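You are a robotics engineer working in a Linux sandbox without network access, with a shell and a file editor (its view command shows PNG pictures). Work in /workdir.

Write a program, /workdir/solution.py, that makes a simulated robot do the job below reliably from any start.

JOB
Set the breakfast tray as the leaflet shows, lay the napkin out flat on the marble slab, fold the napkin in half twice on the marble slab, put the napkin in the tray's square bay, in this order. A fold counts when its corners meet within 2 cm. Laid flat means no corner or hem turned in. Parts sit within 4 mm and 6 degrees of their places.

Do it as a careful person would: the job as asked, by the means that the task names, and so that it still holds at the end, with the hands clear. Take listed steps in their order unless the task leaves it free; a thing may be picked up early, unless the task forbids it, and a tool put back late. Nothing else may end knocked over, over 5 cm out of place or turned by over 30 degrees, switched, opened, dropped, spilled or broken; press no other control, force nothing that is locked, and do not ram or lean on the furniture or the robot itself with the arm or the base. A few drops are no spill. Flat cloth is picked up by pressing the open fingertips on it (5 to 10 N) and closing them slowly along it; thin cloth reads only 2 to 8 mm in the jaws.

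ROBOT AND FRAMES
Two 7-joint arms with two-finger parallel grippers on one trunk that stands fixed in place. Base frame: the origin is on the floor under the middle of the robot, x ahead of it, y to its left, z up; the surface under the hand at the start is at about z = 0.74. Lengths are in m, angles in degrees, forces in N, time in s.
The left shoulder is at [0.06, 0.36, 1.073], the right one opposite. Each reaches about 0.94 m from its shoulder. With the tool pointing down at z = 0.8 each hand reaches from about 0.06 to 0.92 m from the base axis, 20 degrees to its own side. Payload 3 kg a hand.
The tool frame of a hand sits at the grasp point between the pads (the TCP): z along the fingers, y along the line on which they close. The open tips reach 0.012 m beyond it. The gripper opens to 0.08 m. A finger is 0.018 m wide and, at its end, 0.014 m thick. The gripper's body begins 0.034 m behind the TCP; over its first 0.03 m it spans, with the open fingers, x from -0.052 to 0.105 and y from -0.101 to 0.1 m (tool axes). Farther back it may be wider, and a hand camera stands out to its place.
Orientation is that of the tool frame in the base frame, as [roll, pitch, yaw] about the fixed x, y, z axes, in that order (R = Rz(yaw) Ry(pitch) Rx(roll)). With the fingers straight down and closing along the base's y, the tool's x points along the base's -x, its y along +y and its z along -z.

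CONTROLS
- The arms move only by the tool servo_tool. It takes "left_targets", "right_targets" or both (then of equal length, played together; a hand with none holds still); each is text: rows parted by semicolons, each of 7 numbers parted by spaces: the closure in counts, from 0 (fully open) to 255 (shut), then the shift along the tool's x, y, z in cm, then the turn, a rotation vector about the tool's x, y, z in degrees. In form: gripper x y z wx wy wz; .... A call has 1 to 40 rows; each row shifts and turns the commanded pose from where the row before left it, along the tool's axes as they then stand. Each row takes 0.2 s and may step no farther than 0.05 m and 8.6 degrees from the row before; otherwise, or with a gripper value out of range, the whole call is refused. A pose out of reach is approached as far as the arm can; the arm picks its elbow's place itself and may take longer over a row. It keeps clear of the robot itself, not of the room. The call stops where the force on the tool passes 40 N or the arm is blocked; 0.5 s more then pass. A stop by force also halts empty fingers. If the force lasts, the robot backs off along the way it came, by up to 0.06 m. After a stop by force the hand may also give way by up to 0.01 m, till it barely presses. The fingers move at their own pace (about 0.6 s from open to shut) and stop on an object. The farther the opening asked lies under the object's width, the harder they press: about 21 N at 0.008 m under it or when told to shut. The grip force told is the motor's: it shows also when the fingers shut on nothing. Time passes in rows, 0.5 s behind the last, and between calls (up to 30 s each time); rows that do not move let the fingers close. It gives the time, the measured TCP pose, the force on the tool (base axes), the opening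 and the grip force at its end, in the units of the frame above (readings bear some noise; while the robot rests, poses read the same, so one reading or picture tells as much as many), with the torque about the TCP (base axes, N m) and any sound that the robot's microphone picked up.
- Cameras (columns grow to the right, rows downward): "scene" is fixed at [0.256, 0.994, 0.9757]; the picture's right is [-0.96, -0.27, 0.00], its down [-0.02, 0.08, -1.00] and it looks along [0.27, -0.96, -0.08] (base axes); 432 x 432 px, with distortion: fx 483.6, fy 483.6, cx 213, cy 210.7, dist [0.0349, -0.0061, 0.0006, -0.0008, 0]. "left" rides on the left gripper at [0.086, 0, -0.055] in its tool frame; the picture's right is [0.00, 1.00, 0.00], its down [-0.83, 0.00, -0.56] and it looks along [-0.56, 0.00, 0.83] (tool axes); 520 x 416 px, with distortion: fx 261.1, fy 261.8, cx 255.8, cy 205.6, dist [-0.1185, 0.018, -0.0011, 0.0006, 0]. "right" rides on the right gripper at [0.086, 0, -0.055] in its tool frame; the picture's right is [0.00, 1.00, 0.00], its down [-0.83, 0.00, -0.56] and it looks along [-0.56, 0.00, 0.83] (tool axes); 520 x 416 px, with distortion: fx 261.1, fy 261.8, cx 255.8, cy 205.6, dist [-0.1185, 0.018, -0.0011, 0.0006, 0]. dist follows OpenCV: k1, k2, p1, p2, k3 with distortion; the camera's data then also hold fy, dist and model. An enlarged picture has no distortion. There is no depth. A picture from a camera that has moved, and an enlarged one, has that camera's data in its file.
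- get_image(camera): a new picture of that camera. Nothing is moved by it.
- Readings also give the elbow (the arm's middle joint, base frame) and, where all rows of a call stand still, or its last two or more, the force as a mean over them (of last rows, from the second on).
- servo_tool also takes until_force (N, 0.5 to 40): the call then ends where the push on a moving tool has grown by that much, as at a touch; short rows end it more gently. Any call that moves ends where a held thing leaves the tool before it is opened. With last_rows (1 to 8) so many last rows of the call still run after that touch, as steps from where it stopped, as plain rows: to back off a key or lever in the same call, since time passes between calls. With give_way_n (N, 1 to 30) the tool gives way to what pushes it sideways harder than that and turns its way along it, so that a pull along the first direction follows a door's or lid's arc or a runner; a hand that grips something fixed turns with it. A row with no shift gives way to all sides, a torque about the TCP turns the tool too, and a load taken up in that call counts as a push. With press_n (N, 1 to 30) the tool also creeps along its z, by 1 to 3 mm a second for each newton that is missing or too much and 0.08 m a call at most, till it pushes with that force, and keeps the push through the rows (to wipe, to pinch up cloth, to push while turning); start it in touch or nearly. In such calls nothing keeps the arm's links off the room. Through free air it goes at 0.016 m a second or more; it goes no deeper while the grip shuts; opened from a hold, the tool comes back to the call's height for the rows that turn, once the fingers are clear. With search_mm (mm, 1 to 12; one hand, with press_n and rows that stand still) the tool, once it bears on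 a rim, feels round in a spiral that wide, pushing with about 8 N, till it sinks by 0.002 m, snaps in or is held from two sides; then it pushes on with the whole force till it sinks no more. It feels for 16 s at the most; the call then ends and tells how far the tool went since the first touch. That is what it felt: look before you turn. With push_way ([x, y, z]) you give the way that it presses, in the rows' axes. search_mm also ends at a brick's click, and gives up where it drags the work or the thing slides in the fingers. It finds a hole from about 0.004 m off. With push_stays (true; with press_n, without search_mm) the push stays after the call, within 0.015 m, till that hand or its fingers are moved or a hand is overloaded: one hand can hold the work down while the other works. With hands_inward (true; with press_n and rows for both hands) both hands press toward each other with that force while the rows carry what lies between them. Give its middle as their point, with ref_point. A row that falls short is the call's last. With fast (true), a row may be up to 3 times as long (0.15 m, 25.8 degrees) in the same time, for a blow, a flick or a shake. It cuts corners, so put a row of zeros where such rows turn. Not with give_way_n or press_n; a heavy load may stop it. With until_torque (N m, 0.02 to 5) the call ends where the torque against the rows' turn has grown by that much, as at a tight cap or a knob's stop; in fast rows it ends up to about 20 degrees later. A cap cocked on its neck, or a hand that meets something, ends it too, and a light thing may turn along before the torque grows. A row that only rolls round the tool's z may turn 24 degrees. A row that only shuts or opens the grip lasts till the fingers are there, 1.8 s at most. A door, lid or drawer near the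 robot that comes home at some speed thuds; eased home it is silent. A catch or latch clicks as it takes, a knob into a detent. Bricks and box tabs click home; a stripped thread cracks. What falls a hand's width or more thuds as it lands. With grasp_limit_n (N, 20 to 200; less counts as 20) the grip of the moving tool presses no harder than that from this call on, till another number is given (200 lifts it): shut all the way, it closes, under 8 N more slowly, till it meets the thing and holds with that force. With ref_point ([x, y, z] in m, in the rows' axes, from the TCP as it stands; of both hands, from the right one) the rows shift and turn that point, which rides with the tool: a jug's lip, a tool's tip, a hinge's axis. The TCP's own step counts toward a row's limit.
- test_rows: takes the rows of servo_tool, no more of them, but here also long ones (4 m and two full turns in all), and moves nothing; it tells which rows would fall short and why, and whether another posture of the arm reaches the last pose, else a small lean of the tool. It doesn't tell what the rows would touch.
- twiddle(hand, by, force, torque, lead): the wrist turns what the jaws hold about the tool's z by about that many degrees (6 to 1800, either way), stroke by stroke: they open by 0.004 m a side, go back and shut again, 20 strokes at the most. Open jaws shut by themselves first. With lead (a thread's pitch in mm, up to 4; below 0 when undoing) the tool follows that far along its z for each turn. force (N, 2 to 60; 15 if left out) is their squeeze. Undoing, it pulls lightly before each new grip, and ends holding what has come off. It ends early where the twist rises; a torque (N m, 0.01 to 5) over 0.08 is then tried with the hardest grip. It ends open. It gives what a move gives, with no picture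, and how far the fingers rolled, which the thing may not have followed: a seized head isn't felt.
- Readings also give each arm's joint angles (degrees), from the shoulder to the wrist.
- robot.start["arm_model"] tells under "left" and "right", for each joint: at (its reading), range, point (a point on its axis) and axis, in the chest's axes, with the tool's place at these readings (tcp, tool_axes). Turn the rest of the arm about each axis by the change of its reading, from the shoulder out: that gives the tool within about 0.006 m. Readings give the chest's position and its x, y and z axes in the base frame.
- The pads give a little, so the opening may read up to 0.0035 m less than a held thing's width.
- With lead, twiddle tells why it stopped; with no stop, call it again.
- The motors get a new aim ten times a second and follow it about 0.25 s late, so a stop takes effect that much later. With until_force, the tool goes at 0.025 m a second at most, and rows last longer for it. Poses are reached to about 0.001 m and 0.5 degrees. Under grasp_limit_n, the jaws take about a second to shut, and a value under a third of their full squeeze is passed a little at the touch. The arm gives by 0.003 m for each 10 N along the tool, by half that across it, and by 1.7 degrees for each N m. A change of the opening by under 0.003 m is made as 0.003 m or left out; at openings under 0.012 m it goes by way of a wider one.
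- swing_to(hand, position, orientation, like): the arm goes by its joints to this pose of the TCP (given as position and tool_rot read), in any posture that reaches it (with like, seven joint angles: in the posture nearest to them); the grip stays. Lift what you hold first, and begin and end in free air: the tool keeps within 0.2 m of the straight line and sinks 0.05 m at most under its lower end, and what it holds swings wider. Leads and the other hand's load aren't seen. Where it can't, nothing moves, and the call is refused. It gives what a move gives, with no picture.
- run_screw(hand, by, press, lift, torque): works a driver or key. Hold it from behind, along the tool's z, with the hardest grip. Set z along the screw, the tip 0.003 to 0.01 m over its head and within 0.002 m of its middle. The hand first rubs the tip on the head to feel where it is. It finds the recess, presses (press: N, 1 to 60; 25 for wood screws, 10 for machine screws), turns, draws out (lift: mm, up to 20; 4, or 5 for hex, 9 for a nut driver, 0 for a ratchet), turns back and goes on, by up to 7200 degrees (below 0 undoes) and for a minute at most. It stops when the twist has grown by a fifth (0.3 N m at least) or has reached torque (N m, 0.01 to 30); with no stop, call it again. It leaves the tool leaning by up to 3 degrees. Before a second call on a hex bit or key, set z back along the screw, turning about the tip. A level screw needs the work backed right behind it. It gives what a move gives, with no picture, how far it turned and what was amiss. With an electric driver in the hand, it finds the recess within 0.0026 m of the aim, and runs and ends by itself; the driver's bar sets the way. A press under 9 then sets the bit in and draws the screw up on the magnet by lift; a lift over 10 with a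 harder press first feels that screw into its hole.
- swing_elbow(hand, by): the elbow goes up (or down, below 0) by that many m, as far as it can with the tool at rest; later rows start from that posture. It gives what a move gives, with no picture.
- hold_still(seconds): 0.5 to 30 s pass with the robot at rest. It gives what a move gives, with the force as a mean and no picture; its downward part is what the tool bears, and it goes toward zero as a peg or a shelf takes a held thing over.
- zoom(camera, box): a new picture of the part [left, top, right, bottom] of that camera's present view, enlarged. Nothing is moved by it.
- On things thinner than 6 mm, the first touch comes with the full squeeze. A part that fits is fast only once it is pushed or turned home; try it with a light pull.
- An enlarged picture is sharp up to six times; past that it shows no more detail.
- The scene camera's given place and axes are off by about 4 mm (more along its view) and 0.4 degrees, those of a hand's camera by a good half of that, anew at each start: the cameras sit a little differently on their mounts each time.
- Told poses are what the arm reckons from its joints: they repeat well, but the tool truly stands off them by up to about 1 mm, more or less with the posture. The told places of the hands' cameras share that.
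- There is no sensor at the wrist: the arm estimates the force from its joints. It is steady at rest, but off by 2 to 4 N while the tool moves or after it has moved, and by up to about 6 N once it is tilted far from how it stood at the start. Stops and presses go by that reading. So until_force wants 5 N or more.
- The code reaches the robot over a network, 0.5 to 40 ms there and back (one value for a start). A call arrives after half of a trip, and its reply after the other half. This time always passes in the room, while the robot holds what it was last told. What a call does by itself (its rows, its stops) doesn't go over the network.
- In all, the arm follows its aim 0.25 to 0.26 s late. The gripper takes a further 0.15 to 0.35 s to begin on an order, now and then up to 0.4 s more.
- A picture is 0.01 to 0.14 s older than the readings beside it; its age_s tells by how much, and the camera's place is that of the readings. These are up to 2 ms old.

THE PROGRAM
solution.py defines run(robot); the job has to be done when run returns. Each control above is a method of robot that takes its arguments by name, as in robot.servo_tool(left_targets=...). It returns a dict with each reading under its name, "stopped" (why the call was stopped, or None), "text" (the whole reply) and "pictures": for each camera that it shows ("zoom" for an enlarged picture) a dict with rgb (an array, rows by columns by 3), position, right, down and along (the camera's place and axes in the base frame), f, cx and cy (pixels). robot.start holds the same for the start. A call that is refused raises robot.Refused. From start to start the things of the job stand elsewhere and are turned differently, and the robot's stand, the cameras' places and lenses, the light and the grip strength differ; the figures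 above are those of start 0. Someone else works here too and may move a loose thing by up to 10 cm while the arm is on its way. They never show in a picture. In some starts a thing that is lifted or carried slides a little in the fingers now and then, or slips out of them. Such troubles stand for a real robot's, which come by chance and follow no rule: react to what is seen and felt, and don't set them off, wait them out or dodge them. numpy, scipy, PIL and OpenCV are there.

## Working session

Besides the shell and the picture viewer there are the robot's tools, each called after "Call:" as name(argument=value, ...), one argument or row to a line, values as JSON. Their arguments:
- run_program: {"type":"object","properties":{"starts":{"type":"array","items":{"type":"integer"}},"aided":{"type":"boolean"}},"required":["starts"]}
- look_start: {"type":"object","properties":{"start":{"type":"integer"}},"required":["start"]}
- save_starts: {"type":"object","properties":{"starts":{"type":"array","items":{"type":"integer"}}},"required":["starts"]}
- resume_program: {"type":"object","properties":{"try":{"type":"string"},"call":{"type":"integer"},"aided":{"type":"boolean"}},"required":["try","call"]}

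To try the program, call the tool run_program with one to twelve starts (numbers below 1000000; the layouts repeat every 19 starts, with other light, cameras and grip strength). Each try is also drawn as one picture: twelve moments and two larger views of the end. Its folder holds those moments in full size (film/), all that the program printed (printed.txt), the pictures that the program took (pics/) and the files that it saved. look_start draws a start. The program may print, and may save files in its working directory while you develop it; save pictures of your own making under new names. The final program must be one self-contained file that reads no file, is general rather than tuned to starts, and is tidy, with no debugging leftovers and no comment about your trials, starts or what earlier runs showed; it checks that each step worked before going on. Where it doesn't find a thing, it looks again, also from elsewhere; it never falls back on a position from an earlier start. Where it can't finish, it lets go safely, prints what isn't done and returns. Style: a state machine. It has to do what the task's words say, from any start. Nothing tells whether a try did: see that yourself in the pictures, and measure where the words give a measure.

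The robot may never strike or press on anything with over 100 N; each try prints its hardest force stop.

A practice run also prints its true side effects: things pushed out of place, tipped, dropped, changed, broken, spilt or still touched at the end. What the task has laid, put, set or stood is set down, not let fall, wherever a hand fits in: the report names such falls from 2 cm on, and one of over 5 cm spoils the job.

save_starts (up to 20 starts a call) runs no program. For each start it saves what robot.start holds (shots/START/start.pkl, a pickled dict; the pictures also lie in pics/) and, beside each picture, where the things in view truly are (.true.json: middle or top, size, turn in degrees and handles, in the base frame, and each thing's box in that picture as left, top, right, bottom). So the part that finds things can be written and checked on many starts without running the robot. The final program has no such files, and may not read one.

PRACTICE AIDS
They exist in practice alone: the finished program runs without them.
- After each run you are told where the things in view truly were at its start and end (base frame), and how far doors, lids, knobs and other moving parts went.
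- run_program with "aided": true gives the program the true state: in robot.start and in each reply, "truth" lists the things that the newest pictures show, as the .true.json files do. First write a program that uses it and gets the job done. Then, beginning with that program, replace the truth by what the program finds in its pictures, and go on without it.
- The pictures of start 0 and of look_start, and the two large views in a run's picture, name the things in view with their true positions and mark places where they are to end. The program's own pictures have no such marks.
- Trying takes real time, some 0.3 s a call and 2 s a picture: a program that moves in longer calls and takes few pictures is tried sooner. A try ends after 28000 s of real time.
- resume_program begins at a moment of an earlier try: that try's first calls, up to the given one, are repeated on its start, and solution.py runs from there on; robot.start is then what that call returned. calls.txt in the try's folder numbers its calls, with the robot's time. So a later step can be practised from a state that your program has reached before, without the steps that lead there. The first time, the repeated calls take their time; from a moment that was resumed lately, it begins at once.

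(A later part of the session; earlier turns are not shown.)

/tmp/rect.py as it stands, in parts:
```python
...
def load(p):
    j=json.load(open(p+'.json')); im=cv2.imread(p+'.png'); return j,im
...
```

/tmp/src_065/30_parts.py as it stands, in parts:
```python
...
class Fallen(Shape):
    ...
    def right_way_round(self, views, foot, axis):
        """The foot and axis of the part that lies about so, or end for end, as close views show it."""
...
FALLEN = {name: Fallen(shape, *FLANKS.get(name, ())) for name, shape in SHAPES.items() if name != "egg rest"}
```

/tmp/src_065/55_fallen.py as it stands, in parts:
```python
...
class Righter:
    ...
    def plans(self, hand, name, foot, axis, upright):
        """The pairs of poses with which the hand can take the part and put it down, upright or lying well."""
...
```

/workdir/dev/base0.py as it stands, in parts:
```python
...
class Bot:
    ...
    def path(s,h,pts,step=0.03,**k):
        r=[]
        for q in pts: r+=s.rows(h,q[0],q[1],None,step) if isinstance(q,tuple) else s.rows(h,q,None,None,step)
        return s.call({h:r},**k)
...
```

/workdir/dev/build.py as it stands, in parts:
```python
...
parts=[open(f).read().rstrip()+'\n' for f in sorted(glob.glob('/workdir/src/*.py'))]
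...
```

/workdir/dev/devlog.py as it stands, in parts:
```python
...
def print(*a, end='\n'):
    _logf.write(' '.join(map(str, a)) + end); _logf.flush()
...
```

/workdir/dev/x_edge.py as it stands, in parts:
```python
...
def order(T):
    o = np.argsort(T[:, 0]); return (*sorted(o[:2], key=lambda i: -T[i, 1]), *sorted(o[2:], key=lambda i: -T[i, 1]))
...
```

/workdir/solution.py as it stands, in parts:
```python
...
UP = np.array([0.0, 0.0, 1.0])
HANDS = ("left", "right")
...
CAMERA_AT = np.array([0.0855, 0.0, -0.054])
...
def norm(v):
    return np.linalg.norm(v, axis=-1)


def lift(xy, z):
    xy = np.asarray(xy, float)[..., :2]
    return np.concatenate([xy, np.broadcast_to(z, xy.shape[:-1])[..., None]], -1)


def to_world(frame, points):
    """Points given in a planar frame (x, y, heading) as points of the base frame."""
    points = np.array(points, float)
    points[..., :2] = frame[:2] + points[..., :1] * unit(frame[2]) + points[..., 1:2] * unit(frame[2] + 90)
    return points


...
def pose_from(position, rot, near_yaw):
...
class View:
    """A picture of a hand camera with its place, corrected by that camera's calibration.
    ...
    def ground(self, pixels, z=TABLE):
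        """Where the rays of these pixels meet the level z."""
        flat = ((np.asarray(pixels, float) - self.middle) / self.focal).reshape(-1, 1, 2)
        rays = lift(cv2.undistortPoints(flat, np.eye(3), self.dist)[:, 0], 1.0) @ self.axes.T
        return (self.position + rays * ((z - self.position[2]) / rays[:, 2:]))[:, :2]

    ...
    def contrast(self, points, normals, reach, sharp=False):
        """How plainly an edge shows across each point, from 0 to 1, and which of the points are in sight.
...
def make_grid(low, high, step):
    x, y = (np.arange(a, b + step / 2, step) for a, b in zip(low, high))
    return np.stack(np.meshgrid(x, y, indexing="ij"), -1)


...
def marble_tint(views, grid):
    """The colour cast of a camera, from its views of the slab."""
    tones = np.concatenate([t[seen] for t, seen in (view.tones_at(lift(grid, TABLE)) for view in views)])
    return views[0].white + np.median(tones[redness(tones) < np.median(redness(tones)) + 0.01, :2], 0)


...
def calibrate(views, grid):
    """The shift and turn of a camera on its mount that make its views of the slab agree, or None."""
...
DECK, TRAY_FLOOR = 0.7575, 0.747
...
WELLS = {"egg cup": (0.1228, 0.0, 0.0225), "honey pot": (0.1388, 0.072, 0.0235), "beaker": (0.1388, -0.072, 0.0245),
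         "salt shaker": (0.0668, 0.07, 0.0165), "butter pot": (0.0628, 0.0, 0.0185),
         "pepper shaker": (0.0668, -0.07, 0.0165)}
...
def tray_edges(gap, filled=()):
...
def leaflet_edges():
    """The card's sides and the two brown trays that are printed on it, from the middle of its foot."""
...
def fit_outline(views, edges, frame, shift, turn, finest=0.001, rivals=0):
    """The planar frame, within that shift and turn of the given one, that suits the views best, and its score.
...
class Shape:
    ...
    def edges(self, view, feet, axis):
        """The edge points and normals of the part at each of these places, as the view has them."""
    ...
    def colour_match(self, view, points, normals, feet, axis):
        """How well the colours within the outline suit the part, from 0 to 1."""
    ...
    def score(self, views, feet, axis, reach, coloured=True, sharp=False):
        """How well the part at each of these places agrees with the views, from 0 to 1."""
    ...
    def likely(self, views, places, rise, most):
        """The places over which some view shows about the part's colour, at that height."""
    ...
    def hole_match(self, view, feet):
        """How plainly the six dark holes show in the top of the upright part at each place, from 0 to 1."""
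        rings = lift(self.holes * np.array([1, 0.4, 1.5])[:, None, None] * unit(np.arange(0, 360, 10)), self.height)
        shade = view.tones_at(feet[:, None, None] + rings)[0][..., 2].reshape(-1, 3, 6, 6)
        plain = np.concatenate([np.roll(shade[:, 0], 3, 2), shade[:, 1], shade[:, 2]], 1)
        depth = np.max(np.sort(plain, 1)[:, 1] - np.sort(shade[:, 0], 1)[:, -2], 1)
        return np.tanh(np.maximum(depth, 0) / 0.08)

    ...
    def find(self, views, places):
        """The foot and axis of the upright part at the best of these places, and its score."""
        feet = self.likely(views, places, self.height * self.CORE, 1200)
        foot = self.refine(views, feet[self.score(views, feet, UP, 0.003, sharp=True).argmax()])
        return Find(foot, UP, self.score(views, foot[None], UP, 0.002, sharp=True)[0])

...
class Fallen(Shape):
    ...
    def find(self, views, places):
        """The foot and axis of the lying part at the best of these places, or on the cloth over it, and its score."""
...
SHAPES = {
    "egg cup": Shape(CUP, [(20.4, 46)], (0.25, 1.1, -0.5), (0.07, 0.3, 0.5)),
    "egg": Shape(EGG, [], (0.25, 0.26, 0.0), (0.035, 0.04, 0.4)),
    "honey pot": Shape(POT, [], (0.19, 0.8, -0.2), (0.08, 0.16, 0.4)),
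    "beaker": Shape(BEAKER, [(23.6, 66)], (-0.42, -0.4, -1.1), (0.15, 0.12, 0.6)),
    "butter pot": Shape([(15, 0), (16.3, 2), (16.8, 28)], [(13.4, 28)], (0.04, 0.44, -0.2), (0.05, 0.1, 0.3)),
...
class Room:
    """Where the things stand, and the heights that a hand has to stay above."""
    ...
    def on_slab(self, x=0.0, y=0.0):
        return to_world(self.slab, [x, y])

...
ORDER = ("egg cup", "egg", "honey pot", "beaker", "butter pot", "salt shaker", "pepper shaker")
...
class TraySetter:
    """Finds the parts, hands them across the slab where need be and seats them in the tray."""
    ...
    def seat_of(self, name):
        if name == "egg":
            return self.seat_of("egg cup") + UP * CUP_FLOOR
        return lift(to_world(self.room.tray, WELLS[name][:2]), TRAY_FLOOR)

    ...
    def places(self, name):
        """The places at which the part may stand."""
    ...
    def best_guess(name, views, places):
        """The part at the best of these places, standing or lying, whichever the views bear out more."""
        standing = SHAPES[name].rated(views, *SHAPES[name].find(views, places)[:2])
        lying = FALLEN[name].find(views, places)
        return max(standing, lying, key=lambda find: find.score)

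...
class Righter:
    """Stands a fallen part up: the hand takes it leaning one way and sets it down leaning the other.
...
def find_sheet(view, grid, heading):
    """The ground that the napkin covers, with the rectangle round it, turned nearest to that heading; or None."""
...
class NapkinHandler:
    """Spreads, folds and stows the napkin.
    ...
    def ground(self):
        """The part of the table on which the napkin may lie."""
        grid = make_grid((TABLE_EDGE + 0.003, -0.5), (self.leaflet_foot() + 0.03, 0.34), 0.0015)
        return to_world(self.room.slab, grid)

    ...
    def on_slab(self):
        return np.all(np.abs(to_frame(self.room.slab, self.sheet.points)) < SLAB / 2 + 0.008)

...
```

```bash
cd /workdir; cat > /tmp/mont.py <<'E'
import sys,cv2,numpy as np
def mont(run,names,out,cols=4,s=.75):
    ims=[]
    import glob
    for n in names:
        p=[q for q in glob.glob(f'/workdir/runs/{run}/pics/{int(n):03d}_*.png')][0]
        im=cv2.resize(cv2.imread(p),(int(520*s),int(416*s)),interpolation=cv2.INTER_AREA); cv2.putText(im,p.split('/')[-1][:-4],(4,14),0,.5,(0,0,255),2); ims.append(im)
    while len(ims)%cols: ims.append(0*ims[0])
    cv2.imwrite(out,np.vstack([np.hstack(ims[i:i+cols]) for i in range(0,len(ims),cols)]))
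if __name__=='__main__': mont(sys.argv[1],sys.argv[3:],sys.argv[2])
E
python3 /tmp/mont.py 066_start414 /tmp/a.png 258 262 265 270 274 282 285 288 291 324 327 330; for n in 412 421; do ls runs/066_start$n/pics | grep png | sort -n | sed 's/.png//;s/_right/r/;s/_left/l/' | tr '\n' ' ' | cut -c1-700; echo; done; sed -n '225,285p' runs/066_start414/calls.txt | tr '\n' ';'
```

```text
000l 000r 000_scene 004r 006r 009r 013r 017r 021r 028l 032l 037l 041l 044l 048l 051l 056l 060l 066l 079r 082r 087r 096r 104l 108l 114l 125r 130r 134r 141r 144r 151l 154l 158l 162l 166l 170l 175l 182r 185r 188r 195l 199l 202l 206l 221l 233r 236r 239r 244l 248l 251l 254l 257l 260l 264l 271r 274r 278r 284l 287l 290l 294l 301r 304r 309l 312l 315l 318l 322l 325l 329l 335r 339r 342r 349l 352l 355l 358l 364r 367r 373l 376l 379l 382l 385l 388l 392l 399r 402r 405r 411l 414l 417l 420l 426r 430r 435l 438l 441l 444l 447l 450l 454l 461r 464r 467r 473l 476l 479l 482l 488r 491r 496l 499l 503l 506l 509l 512l 516l 522r 525r 528r 534l 537l 540l 543l 549r 552r 558l 561l 564l 567l 570l 574l 578l 584r 587r 590r 

000l 000r 000_scene 004r 006r 009r 014r 019r 024r 031l 034l 039l 043l 046l 050l 053l 062r 065r 073r 079l 082l 086l 090l 093l 098l 102l 112r 116r 121r 130r 134r 139r 145r 153r 160l 164l 168l 181r 185r 189r 198r 205l 210l 214l 226r 230r 234r 243r 247r 250r 255r 262r 266r 274r 280r 284r 291r 298r 307r 313l 318l 322l 335r 338r 342r 349r 354r 362r 364r 370r 373r 377r 380r 385l 388l 391l 394l 398l 401l 405l 411r 414r 417r 423l 426l 429l 433l 439r 442r 446r 449r 455l 459l 463l 467l 471l 475l 479l 486r 489r 493r 498l 501l 504l 509l 515r 518r 522r 525r 530l 533l 537l 540l 543l 546l 550l 555r 558r 561r 567l 570l 576r 579r 582r 585r 590l 594l 597l 600l 603l 606l 610l 615r 618r 621r 627l 630l 635r 638r 

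225 341.5 s test_rows;226 341.6 s test_rows;227 349.3 s servo_tool;228 349.3 s get_image;229 352.4 s servo_tool;230 353.3 s servo_tool;231 353.3 s get_image;232 354.6 s servo_tool;233 354.8 s test_rows;234 362.2 s servo_tool;235 362.2 s get_image;236 362.4 s test_rows;237 362.5 s test_rows;238 366.4 s servo_tool;239 366.4 s get_image;240 367.1 s servo_tool;241 368.6 s servo_tool;242 369.6 s servo_tool;243 371.4 s servo_tool;244 371.4 s test_rows;245 375.1 s servo_tool;246 375.1 s get_image;247 375.6 s test_rows;248 377.7 s servo_tool;249 377.7 s get_image;250 377.8 s test_rows;251 381.1 s servo_tool;252 381.1 s get_image;253 381.3 s test_rows;254 386.0 s servo_tool;255 386.0 s get_image;256 386.2 s test_rows;257 390.3 s servo_tool;258 391.4 s swing_elbow;259 391.4 s test_rows;260 394.3 s servo_tool;261 394.3 s get_image;262 394.4 s test_rows;263 397.5 s servo_tool;264 397.5 s get_image;265 397.5 s test_rows;266 400.6 s servo_tool;267 400.6 s get_image;268 401.3 s test_rows;269 404.2 s servo_tool;270 404.2 s get_image;271 404.3 s test_rows;272 408.2 s servo_tool;273 408.2 s get_image;274 408.2 s test_rows;275 410.5 s servo_tool;276 410.5 s get_image;277 410.6 s test_rows;278 414.1 s servo_tool;279 414.9 s swing_elbow;280 414.9 s get_image;281 416.4 s test_rows;282 421.3 s servo_tool;283 421.3 s test_rows;284 427.4 s servo_tool;285 428.2 s swing_elbow;
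```

View /tmp/a.png

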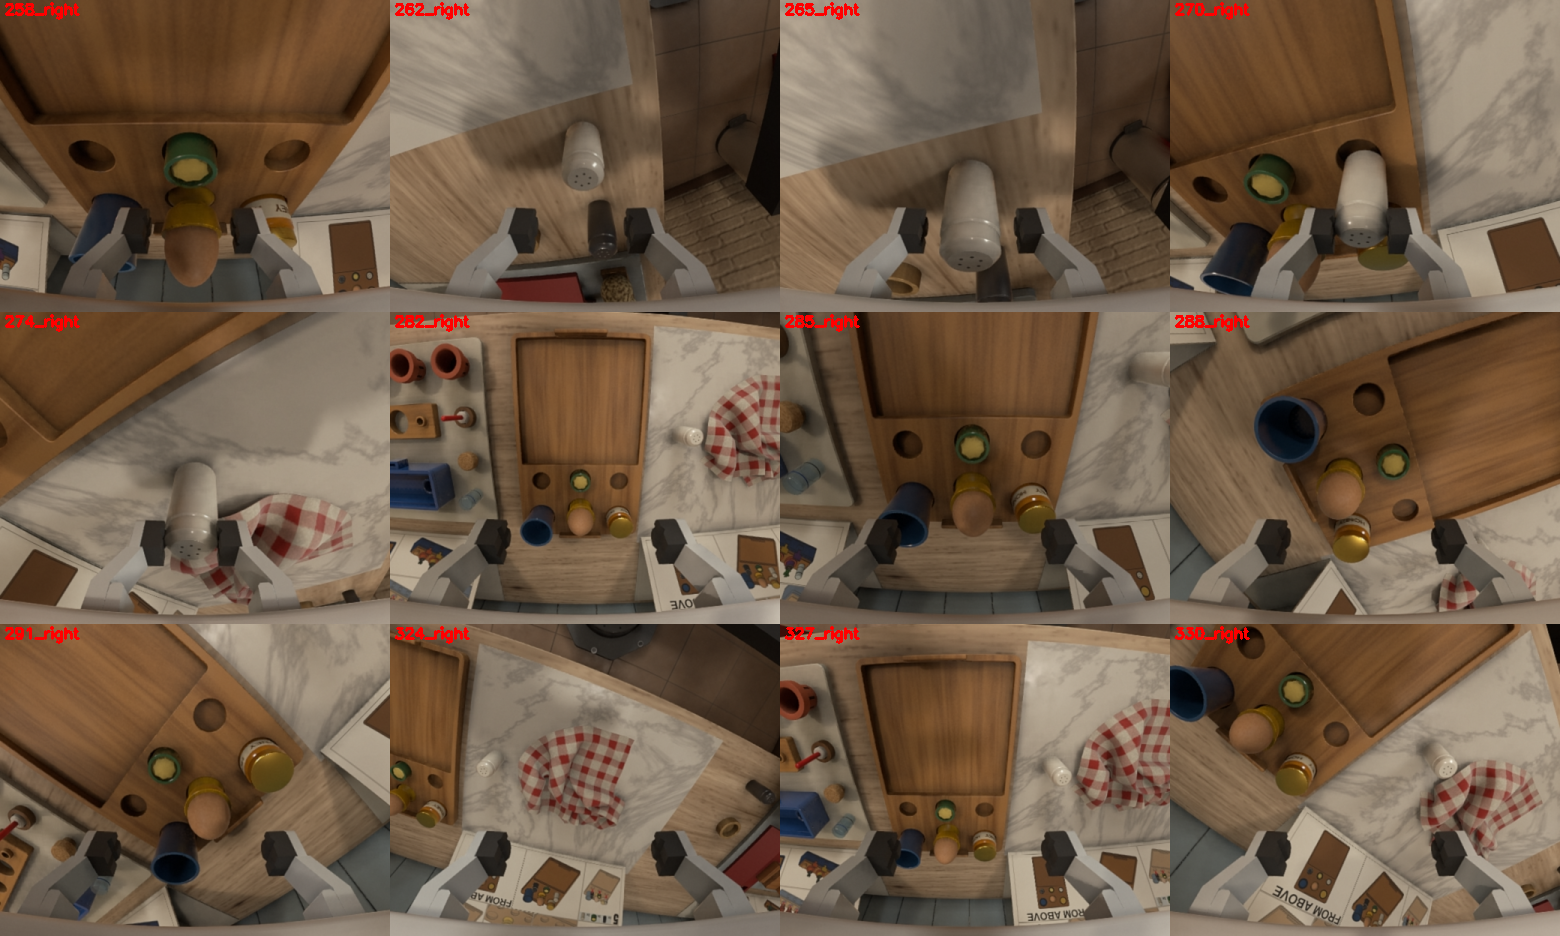

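```bash
cd /workdir; python3 dev/build.py >/dev/null; cp solution.py /tmp/devsol.py; cp runs/066_start414/solution.py solution.py; cp solution.py /tmp/final_066.py; cp -r src /tmp/src_066; cat dev/build.py | head -30
cat > /tmp/rep.py <<'E'
import sys,glob,json,re,importlib; sys.path.insert(0,'/tmp')
import numpy as np
np.set_printoptions(precision=3,suppress=True,linewidth=200)
from devsol import *
from PIL import Image
LAY={0:(.495,-.06),9:(.495,-.06),2:(.545,-.06),13:(.545,-.06),14:(.545,-.06),11:(.545,-.11),15:(.545,.04),16:(.545,.04),4:(.545,.09),1:(.595,-.06),7:(.595,-.06),3:(.595,-.01),17:(.595,-.01),10:(.595,.04),18:(.595,.04),5:(.645,-.06),12:(.645,-.06),6:(.645,-.01),8:(.645,-.01)}
class A: pass
class Rep:
    def __init__(s,run):
        s.run=run; s.slab=np.array([*LAY[int(run.split('start')[1])%19],0])
        s.pics={int(p.split('/')[-1].split('_')[0]):p for p in glob.glob(f'/workdir/runs/{run}/pics/*.png') if not p.split('/')[-1].startswith('000')}
        s.order=sorted(s.pics); s.corr={h:np.zeros(9) for h in HANDS}; s.white={h:np.array([.11,.12]) for h in HANDS}
        grid=to_world(s.slab,make_grid((-.2,-.22),(.12,.22),.001))
        for h,ns in (('right',s.order[2:6]),('left',s.order[6:10])):
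            vs=[s.view(n) for n in ns]; c=calibrate(vs,grid)
            if c is not None: s.corr[h]=c
            s.white[h]=marble_tint(vs,grid[::4,::4])
        cell=s.cell=A(); r=s.room=cell.room=Room(); cell.arms=A(); cell.park=lambda h:0; cell.arms.reaches=lambda p:True
        vs=[s.view(n) for n in s.order[:2]]
        r.slab=s.slab; r.tray=fit_outline(vs,tray_edges(.015),np.append(r.on_slab(0,-.35),0),.12,30)[0]; r.tray=fit_outline(vs,tray_edges(.008),r.tray,.012,2)[0]
        r.leaflet=fit_outline(vs,leaflet_edges(),np.append(r.on_slab(.16,0),0),.14,15)[0]
        sh=find_sheet(s.view(s.order[2]),NapkinHandler(cell).ground(),0)
        if sh: r.napkin=sh.points
        s.setter=TraySetter(cell); s.righter=Righter(s.setter)
    def seat(s,k):
        for n in ORDER[:k]: s.setter.seated.append(n); s.room.parts[n]=(s.setter.seat_of(n),UP)
    def view(s,n,opening=.08):
        p=s.pics[n]; j=json.load(open(p[:-3]+'json')); j['rgb']=np.array(Image.open(p).convert('RGB')); h='left' if 'left' in p else 'right'
        C=np.array([j['right'],j['down'],j['along']]).T; c,sn=np.cos(np.radians(34)),np.sin(np.radians(34))
        T=np.array([[0,1,0],[-c,0,-sn],[-sn,0,c]]).T; R=C@T.T
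        tool=pose_from(np.array(j['position'])-R@CAMERA_AT,Rotation.from_matrix(R).as_euler('xyz',degrees=True),0)
        return View(j,tool,opening,s.corr[h],s.white[h])
    def between(s,a,b): return [s.view(n) for n in s.order if a<=n<=b]
E
cat > /tmp/t1.py <<'E'
from rep import *
import time
for run,true,sv in (('066_start414',(.519,-.125,.74),(297,330)),('066_start421',(.578,-.318,TRAY_FLOOR),(385,417))):
    r=Rep(run); r.seat(5); name='salt shaker'; sh=SHAPES[name]; true=np.array(true)
    print(run,r.room.tray)
    vs=r.between(*sv); pl=r.setter.places(name)
    print(sh.find(vs,pl)); near=pl[norm(pl[:,:2]-true[:2])<.02]; print('near',len(near),sh.find(vs,near))
    print('in likely',np.min(norm(sh.likely(vs,pl,sh.height*.85,1200)[:,:2]-true[:2])))
    print(r.setter.best_guess(name,vs,pl))
    for n in [k for k in r.order if sv[0]-16<=k<=sv[1]+20]:
        v=r.view(n); feet=true+lift(make_grid((-.006,-.006),(.006,.006),.0008).reshape(-1,2),0.)
        p,nn=sh.edges(v,true[None],UP); c,seen=v.contrast(p,nn,.002)
        if seen.mean()>.6: print(n,'d=%.2f'%norm(v.position-true),'holes %.2f'%sh.hole_match(v,feet).max(),'edge %.2f'%c[seen].mean(),'col %.2f'%sh.colour_match(v,p,nn,true[None],UP)[0], 'sharp %.2f'%sh.score([v],feet,UP,.002,sharp=True).max())
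E
cd /tmp; time python3 t1.py;  python3 /tmp/mont.py 066_start421 /tmp/a.png 342 349 354 362 364 370 411 414 417 423 426 429
```

```text
import glob,sys,re
parts=[open(f).read().rstrip()+'\n' for f in sorted(glob.glob('/workdir/src/*.py'))]
src='\n\n'.join(parts)
if 'final' in sys.argv:
    src=''.join(l for l in src.splitlines(True) if not l.rstrip().endswith('#dev'))
else:
    for extra in sys.argv[1:]: src+='\n\n'+open(extra).read()
    src+='\n\n'+open('/workdir/dev/devlog.py').read()
compile(src,'solution.py','exec')
open('/workdir/solution.py','w').write(src)
print(len(src.splitlines()),'lines')
real	0m29.076s
user	0m28.622s
sys	0m1.551s
```

View /tmp/a.png

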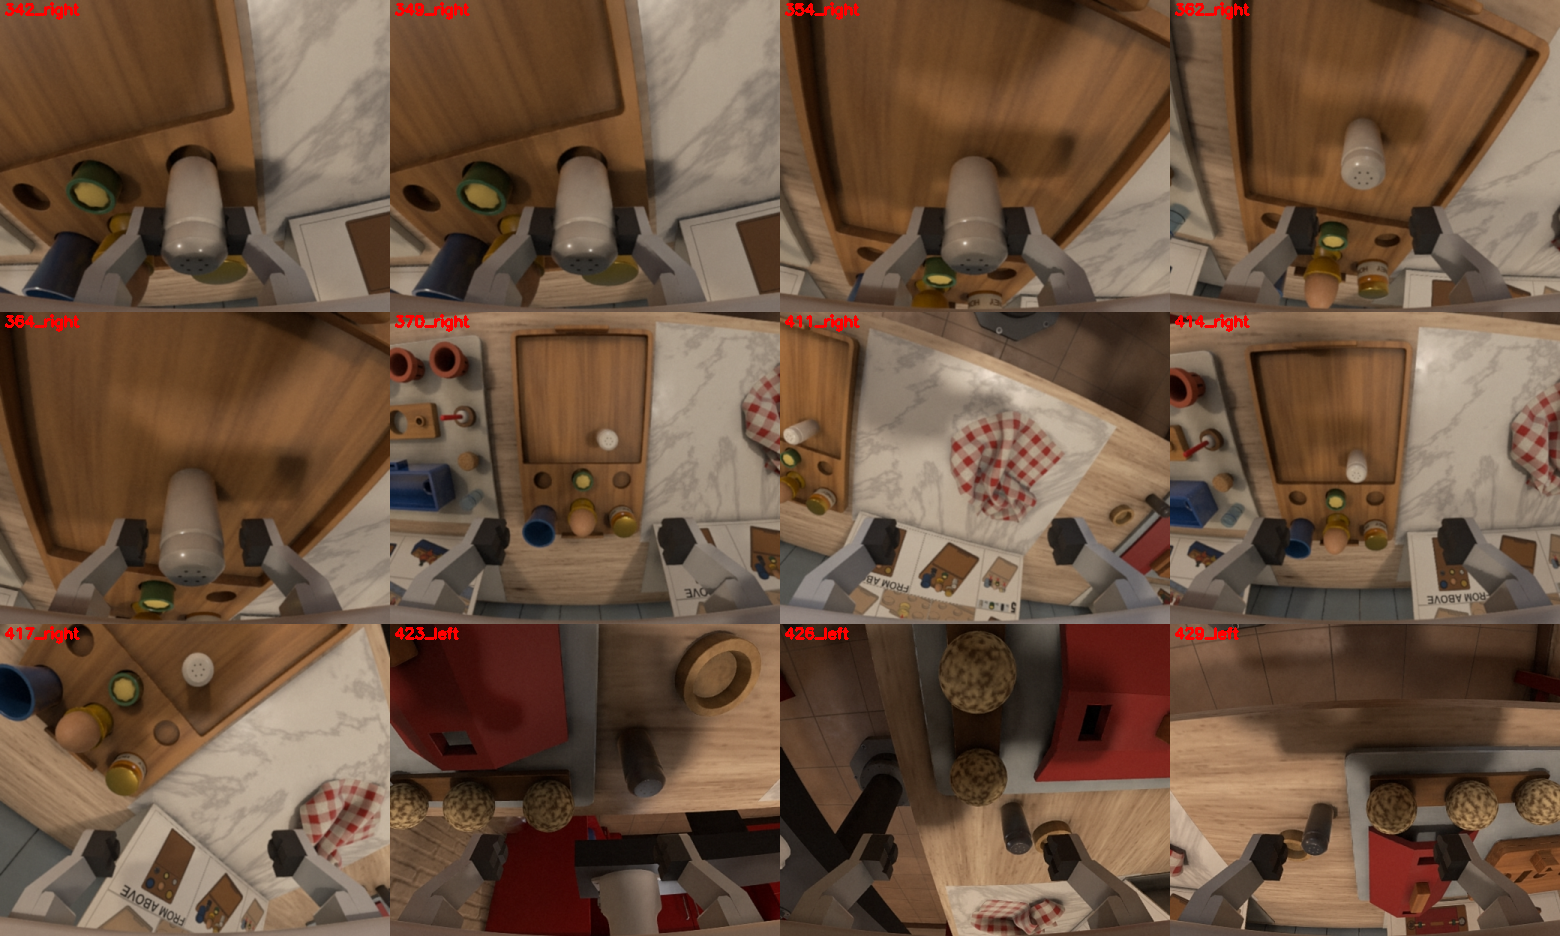

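```bash
cd /tmp; grep -n "def print" -A8 /workdir/dev/devlog.py | head -20; cat > /tmp/mk.sh <<'E'
cd /workdir; python3 - <<'P'
import glob
src='\n\n'.join(open(f).read().rstrip()+'\n' for f in sorted(glob.glob('/workdir/src/*.py')))
src=''.join(l for l in src.splitlines(True) if not l.rstrip().endswith('#dev') or 'print("  fallen"' in l or 'print("  survey"' in l)
open('/tmp/devsol.py','w').write(src)
P
E
sh /tmp/mk.sh; sed -i 's/r=Rep(run); r.seat(5)/r=Rep(run); r.seat(5); t=time.time()/' t1.py; time python3 t1.py
```

```text
8:def print(*a, end='\n'):
9-    _logf.write(' '.join(map(str, a)) + end); _logf.flush()
10-_N = [0]
11-def keep(name, view):
12-    _pk.dump(dict(pic=dict(rgb=view.rgb, f=view.focal[0], fy=view.focal[1], cx=view.middle[0], cy=view.middle[1], dist=view.dist, position=view.told_position,
13-        right=view.told_axes[:, 0], down=view.told_axes[:, 1], along=view.told_axes[:, 2]), tool=view.tool, opening=view.opening, cw=(view.correction, view.white)), open(name + '.pkl', 'wb'))
14-    return view
15-import itertools as _it
16-COUNT = _it.count(100)
066_start414 [ 0.536 -0.305  0.   ]
Find(foot=array([0.927, 0.177, 0.74 ]), axis=array([0., 0., 1.]), score=np.float64(0.08915245264860802))
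near 140 Find(foot=array([ 0.517, -0.124,  0.74 ]), axis=array([0., 0., 1.]), score=np.float64(0.2035722617874609))
in likely 0.001000000000000223
  fallen salt shaker (array([0.927, 0.177, 0.74 ]), array([0., 0., 1.]), np.float64(0.17)) (array([0.462, 0.513, 0.753]), array([ 0.999,  0.035, -0.007]), np.float64(0.4))
Find(foot=array([0.462, 0.513, 0.753]), axis=array([ 0.999,  0.035, -0.007]), score=np.float64(0.397925053107299))
282 d=0.40 holes 0.45 edge 0.39 col 0.99 sharp 0.22
324 d=0.40 holes 0.27 edge 0.39 col 0.98 sharp 0.25
327 d=0.36 holes 0.43 edge 0.37 col 0.99 sharp 0.21
330 d=0.30 holes 0.74 edge 0.42 col 0.99 sharp 0.24
066_start421 [ 0.588 -0.354 -0.301]
Find(foot=array([ 0.762, -0.403,  0.747]), axis=array([0., 0., 1.]), score=np.float64(0.03474129722558087))
near 138 Find(foot=array([ 0.579, -0.316,  0.747]), axis=array([0., 0., 1.]), score=np.float64(0.42541714547915455))
in likely 0.12218837915284733
  fallen salt shaker (array([ 0.762, -0.403,  0.747]), array([0., 0., 1.]), np.float64(0.08)) (array([0.52 , 0.468, 0.753]), array([ 1.   , -0.028,  0.009]), np.float64(0.47))
Find(foot=array([0.52 , 0.468, 0.753]), axis=array([ 1.   , -0.028,  0.009]), score=np.float64(0.4694234767917723))
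370 d=0.34 holes 0.37 edge 0.74 col 0.96 sharp 0.51
373 d=0.21 holes 0.97 edge 0.76 col 0.98 sharp 0.65
377 d=0.26 holes 0.84 edge 0.72 col 0.82 sharp 0.43
380 d=0.22 holes 0.99 edge 0.78 col 0.97 sharp 0.59
411 d=0.45 holes 0.00 edge 0.79 col 0.89 sharp 0.41
414 d=0.32 holes 0.29 edge 0.80 col 0.87 sharp 0.42
417 d=0.25 holes 0.95 edge 0.84 col 0.89 sharp 0.63
real	0m26.228s
user	0m27.371s
sys	0m1.067s
```

```bash
cd /tmp; python3 /tmp/mont.py 066_start412 /tmp/a.png 130 134 141 144 195 199 202 206 221 233 244 248; grep -n "" /workdir/runs/066_start412/calls.txt | sed -n '165,215p' | cut -d: -f2 | tr '\n' ';'
cat > /tmp/t2.py <<'E'
from rep import *
r=Rep('066_start412'); r.seat(1); name='egg'
vs=r.between(151,188)
for n in SHAPES:
    if n not in r.setter.seated:
        f=SHAPES[n].find(vs,r.setter.places(n)); print(n,f)
        if n!='egg': r.room.parts[n]=(f.foot,UP)
print(r.room.leaflet)
for a,b in ((195,206),(284,294)):
    vs=r.between(a,b); pl=r.setter.places(name); pl=pl[np.argsort(norm(pl[:,:2]-[.599,.13]))[:600]]
    foot,axis,s=r.setter.best_guess(name,vs,pl)
    if axis[2]<.8: foot,axis=FALLEN[name].right_way_round(vs,foot,axis)
    print(foot,axis,s)
    for up in (True,False):
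        for h in HANDS:
            ps=list(r.righter.plans(h,name,foot,axis,up)); print(up,h,len(ps),ps[:3])
import pickle; pickle.dump((r.room,foot,axis),open('/tmp/r412.pkl','wb'))
E
time python3 t2.py
```

```text
165 262.3 s test_rows;166 269.2 s servo_tool;167 270.4 s swing_elbow;168 270.4 s get_image;169 270.5 s test_rows;170 274.3 s servo_tool;171 274.3 s get_image;172 274.3 s test_rows;173 278.1 s servo_tool;174 278.1 s get_image;175 278.1 s test_rows;176 281.5 s servo_tool;177 282.5 s swing_elbow;178 282.5 s get_image;179 283.8 s test_rows;180 283.9 s test_rows;181 284.0 s test_rows;182 292.5 s servo_tool;183 293.8 s servo_tool;184 294.8 s swing_elbow;185 297.6 s servo_tool;186 299.8 s servo_tool;187 299.9 s test_rows;188 308.5 s servo_tool;189 309.6 s servo_tool;190 310.4 s swing_elbow;191 310.5 s get_image;192 311.2 s servo_tool;193 313.1 s servo_tool;194 314.2 s servo_tool;195 316.2 s servo_tool;196 316.4 s test_rows;197 322.5 s servo_tool;198 324.2 s swing_elbow;199 324.2 s test_rows;200 324.3 s test_rows;201 331.8 s servo_tool;202 331.9 s get_image;203 332.0 s test_rows;204 338.5 s servo_tool;205 338.5 s get_image;206 339.2 s test_rows;207 341.3 s servo_tool;208 341.3 s get_image;209 341.6 s test_rows;210 344.9 s servo_tool;211 344.9 s test_rows;212 348.9 s servo_tool;213 348.9 s get_image;214 348.9 s test_rows;215 352.1 s servo_tool;egg Find(foot=array([ 0.382, -0.49 ,  0.747]), axis=array([0., 0., 1.]), score=np.float64(0.08662230988906272))
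honey pot Find(foot=array([0.634, 0.225, 0.74 ]), axis=array([0., 0., 1.]), score=np.float64(0.4992083353240272))
beaker Find(foot=array([0.455, 0.23 , 0.74 ]), axis=array([0., 0., 1.]), score=np.float64(0.4428052527326385))
butter pot Find(foot=array([0.547, 0.246, 0.74 ]), axis=array([0., 0., 1.]), score=np.float64(0.4297161511836348))
salt shaker Find(foot=array([0.363, 0.32 , 0.74 ]), axis=array([0., 0., 1.]), score=np.float64(0.3536614349043991))
pepper shaker Find(foot=array([0.539, 0.194, 0.74 ]), axis=array([0., 0., 1.]), score=np.float64(0.46137767507497623))
egg rest Find(foot=array([0.509, 0.319, 0.74 ]), axis=array([0., 0., 1.]), score=np.float64(0.315727405071831))
[ 0.715 -0.054  0.301]
  fallen egg (array([0.594, 0.169, 0.74 ]), array([0., 0., 1.]), np.float64(0.12)) (array([0.588, 0.113, 0.788]), array([-0.962,  0.272, -0.006]), np.float64(0.13))
[0.588 0.113 0.788] [-0.974  0.228 -0.009] 0.1306871117759931
True left 0 []
True right 4 [(array([  0.555,   0.121,   0.792, -13.19 ,  -5.705, -24.34 ]), array([  0.373,   0.084,   0.774, 120.   , -56.723, -32.749])), (array([  0.555,   0.121,   0.792, -13.19 ,  -5.705, -24.34 ]), array([  0.371,   0.122,   0.774, 150.   , -32.749, -56.723])), (array([  0.555,   0.121,   0.792, -13.19 ,  -5.705, -24.34 ]), array([  0.371,   0.162,   0.774, 150.   , -32.749, -56.723]))]
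False left 0 []
False right 16 [(array([  0.557,   0.12 ,   0.792, 166.81 ,  -0.   ,   0.   ]), array([  0.375,   0.08 ,   0.766, 144.401,   0.29 ,   0.405])), (array([  0.557,   0.12 ,   0.792, 166.81 ,  -0.   ,   0.   ]), array([  0.415,   0.08 ,   0.766, 141.103,   0.313,   0.388])), (array([  0.557,   0.12 ,   0.792, 166.81 ,  -0.   ,   0.   ]), array([  0.375,   0.12 ,   0.766, 146.725,   0.274,   0.417]))]
  fallen egg (array([0.603, 0.132, 0.74 ]), array([0., 0., 1.]), np.float64(0.34)) (array([0.575, 0.116, 0.759]), array([0.872, 0.489, 0.005]), np.float64(0.79))
[0.575 0.116 0.759] [0.872 0.49  0.004] 0.7866724826403931
True left 0 []
True right 0 []
False left 0 []
False right 0 []
real	0m10.004s
user	0m10.119s
sys	0m0.356s
```

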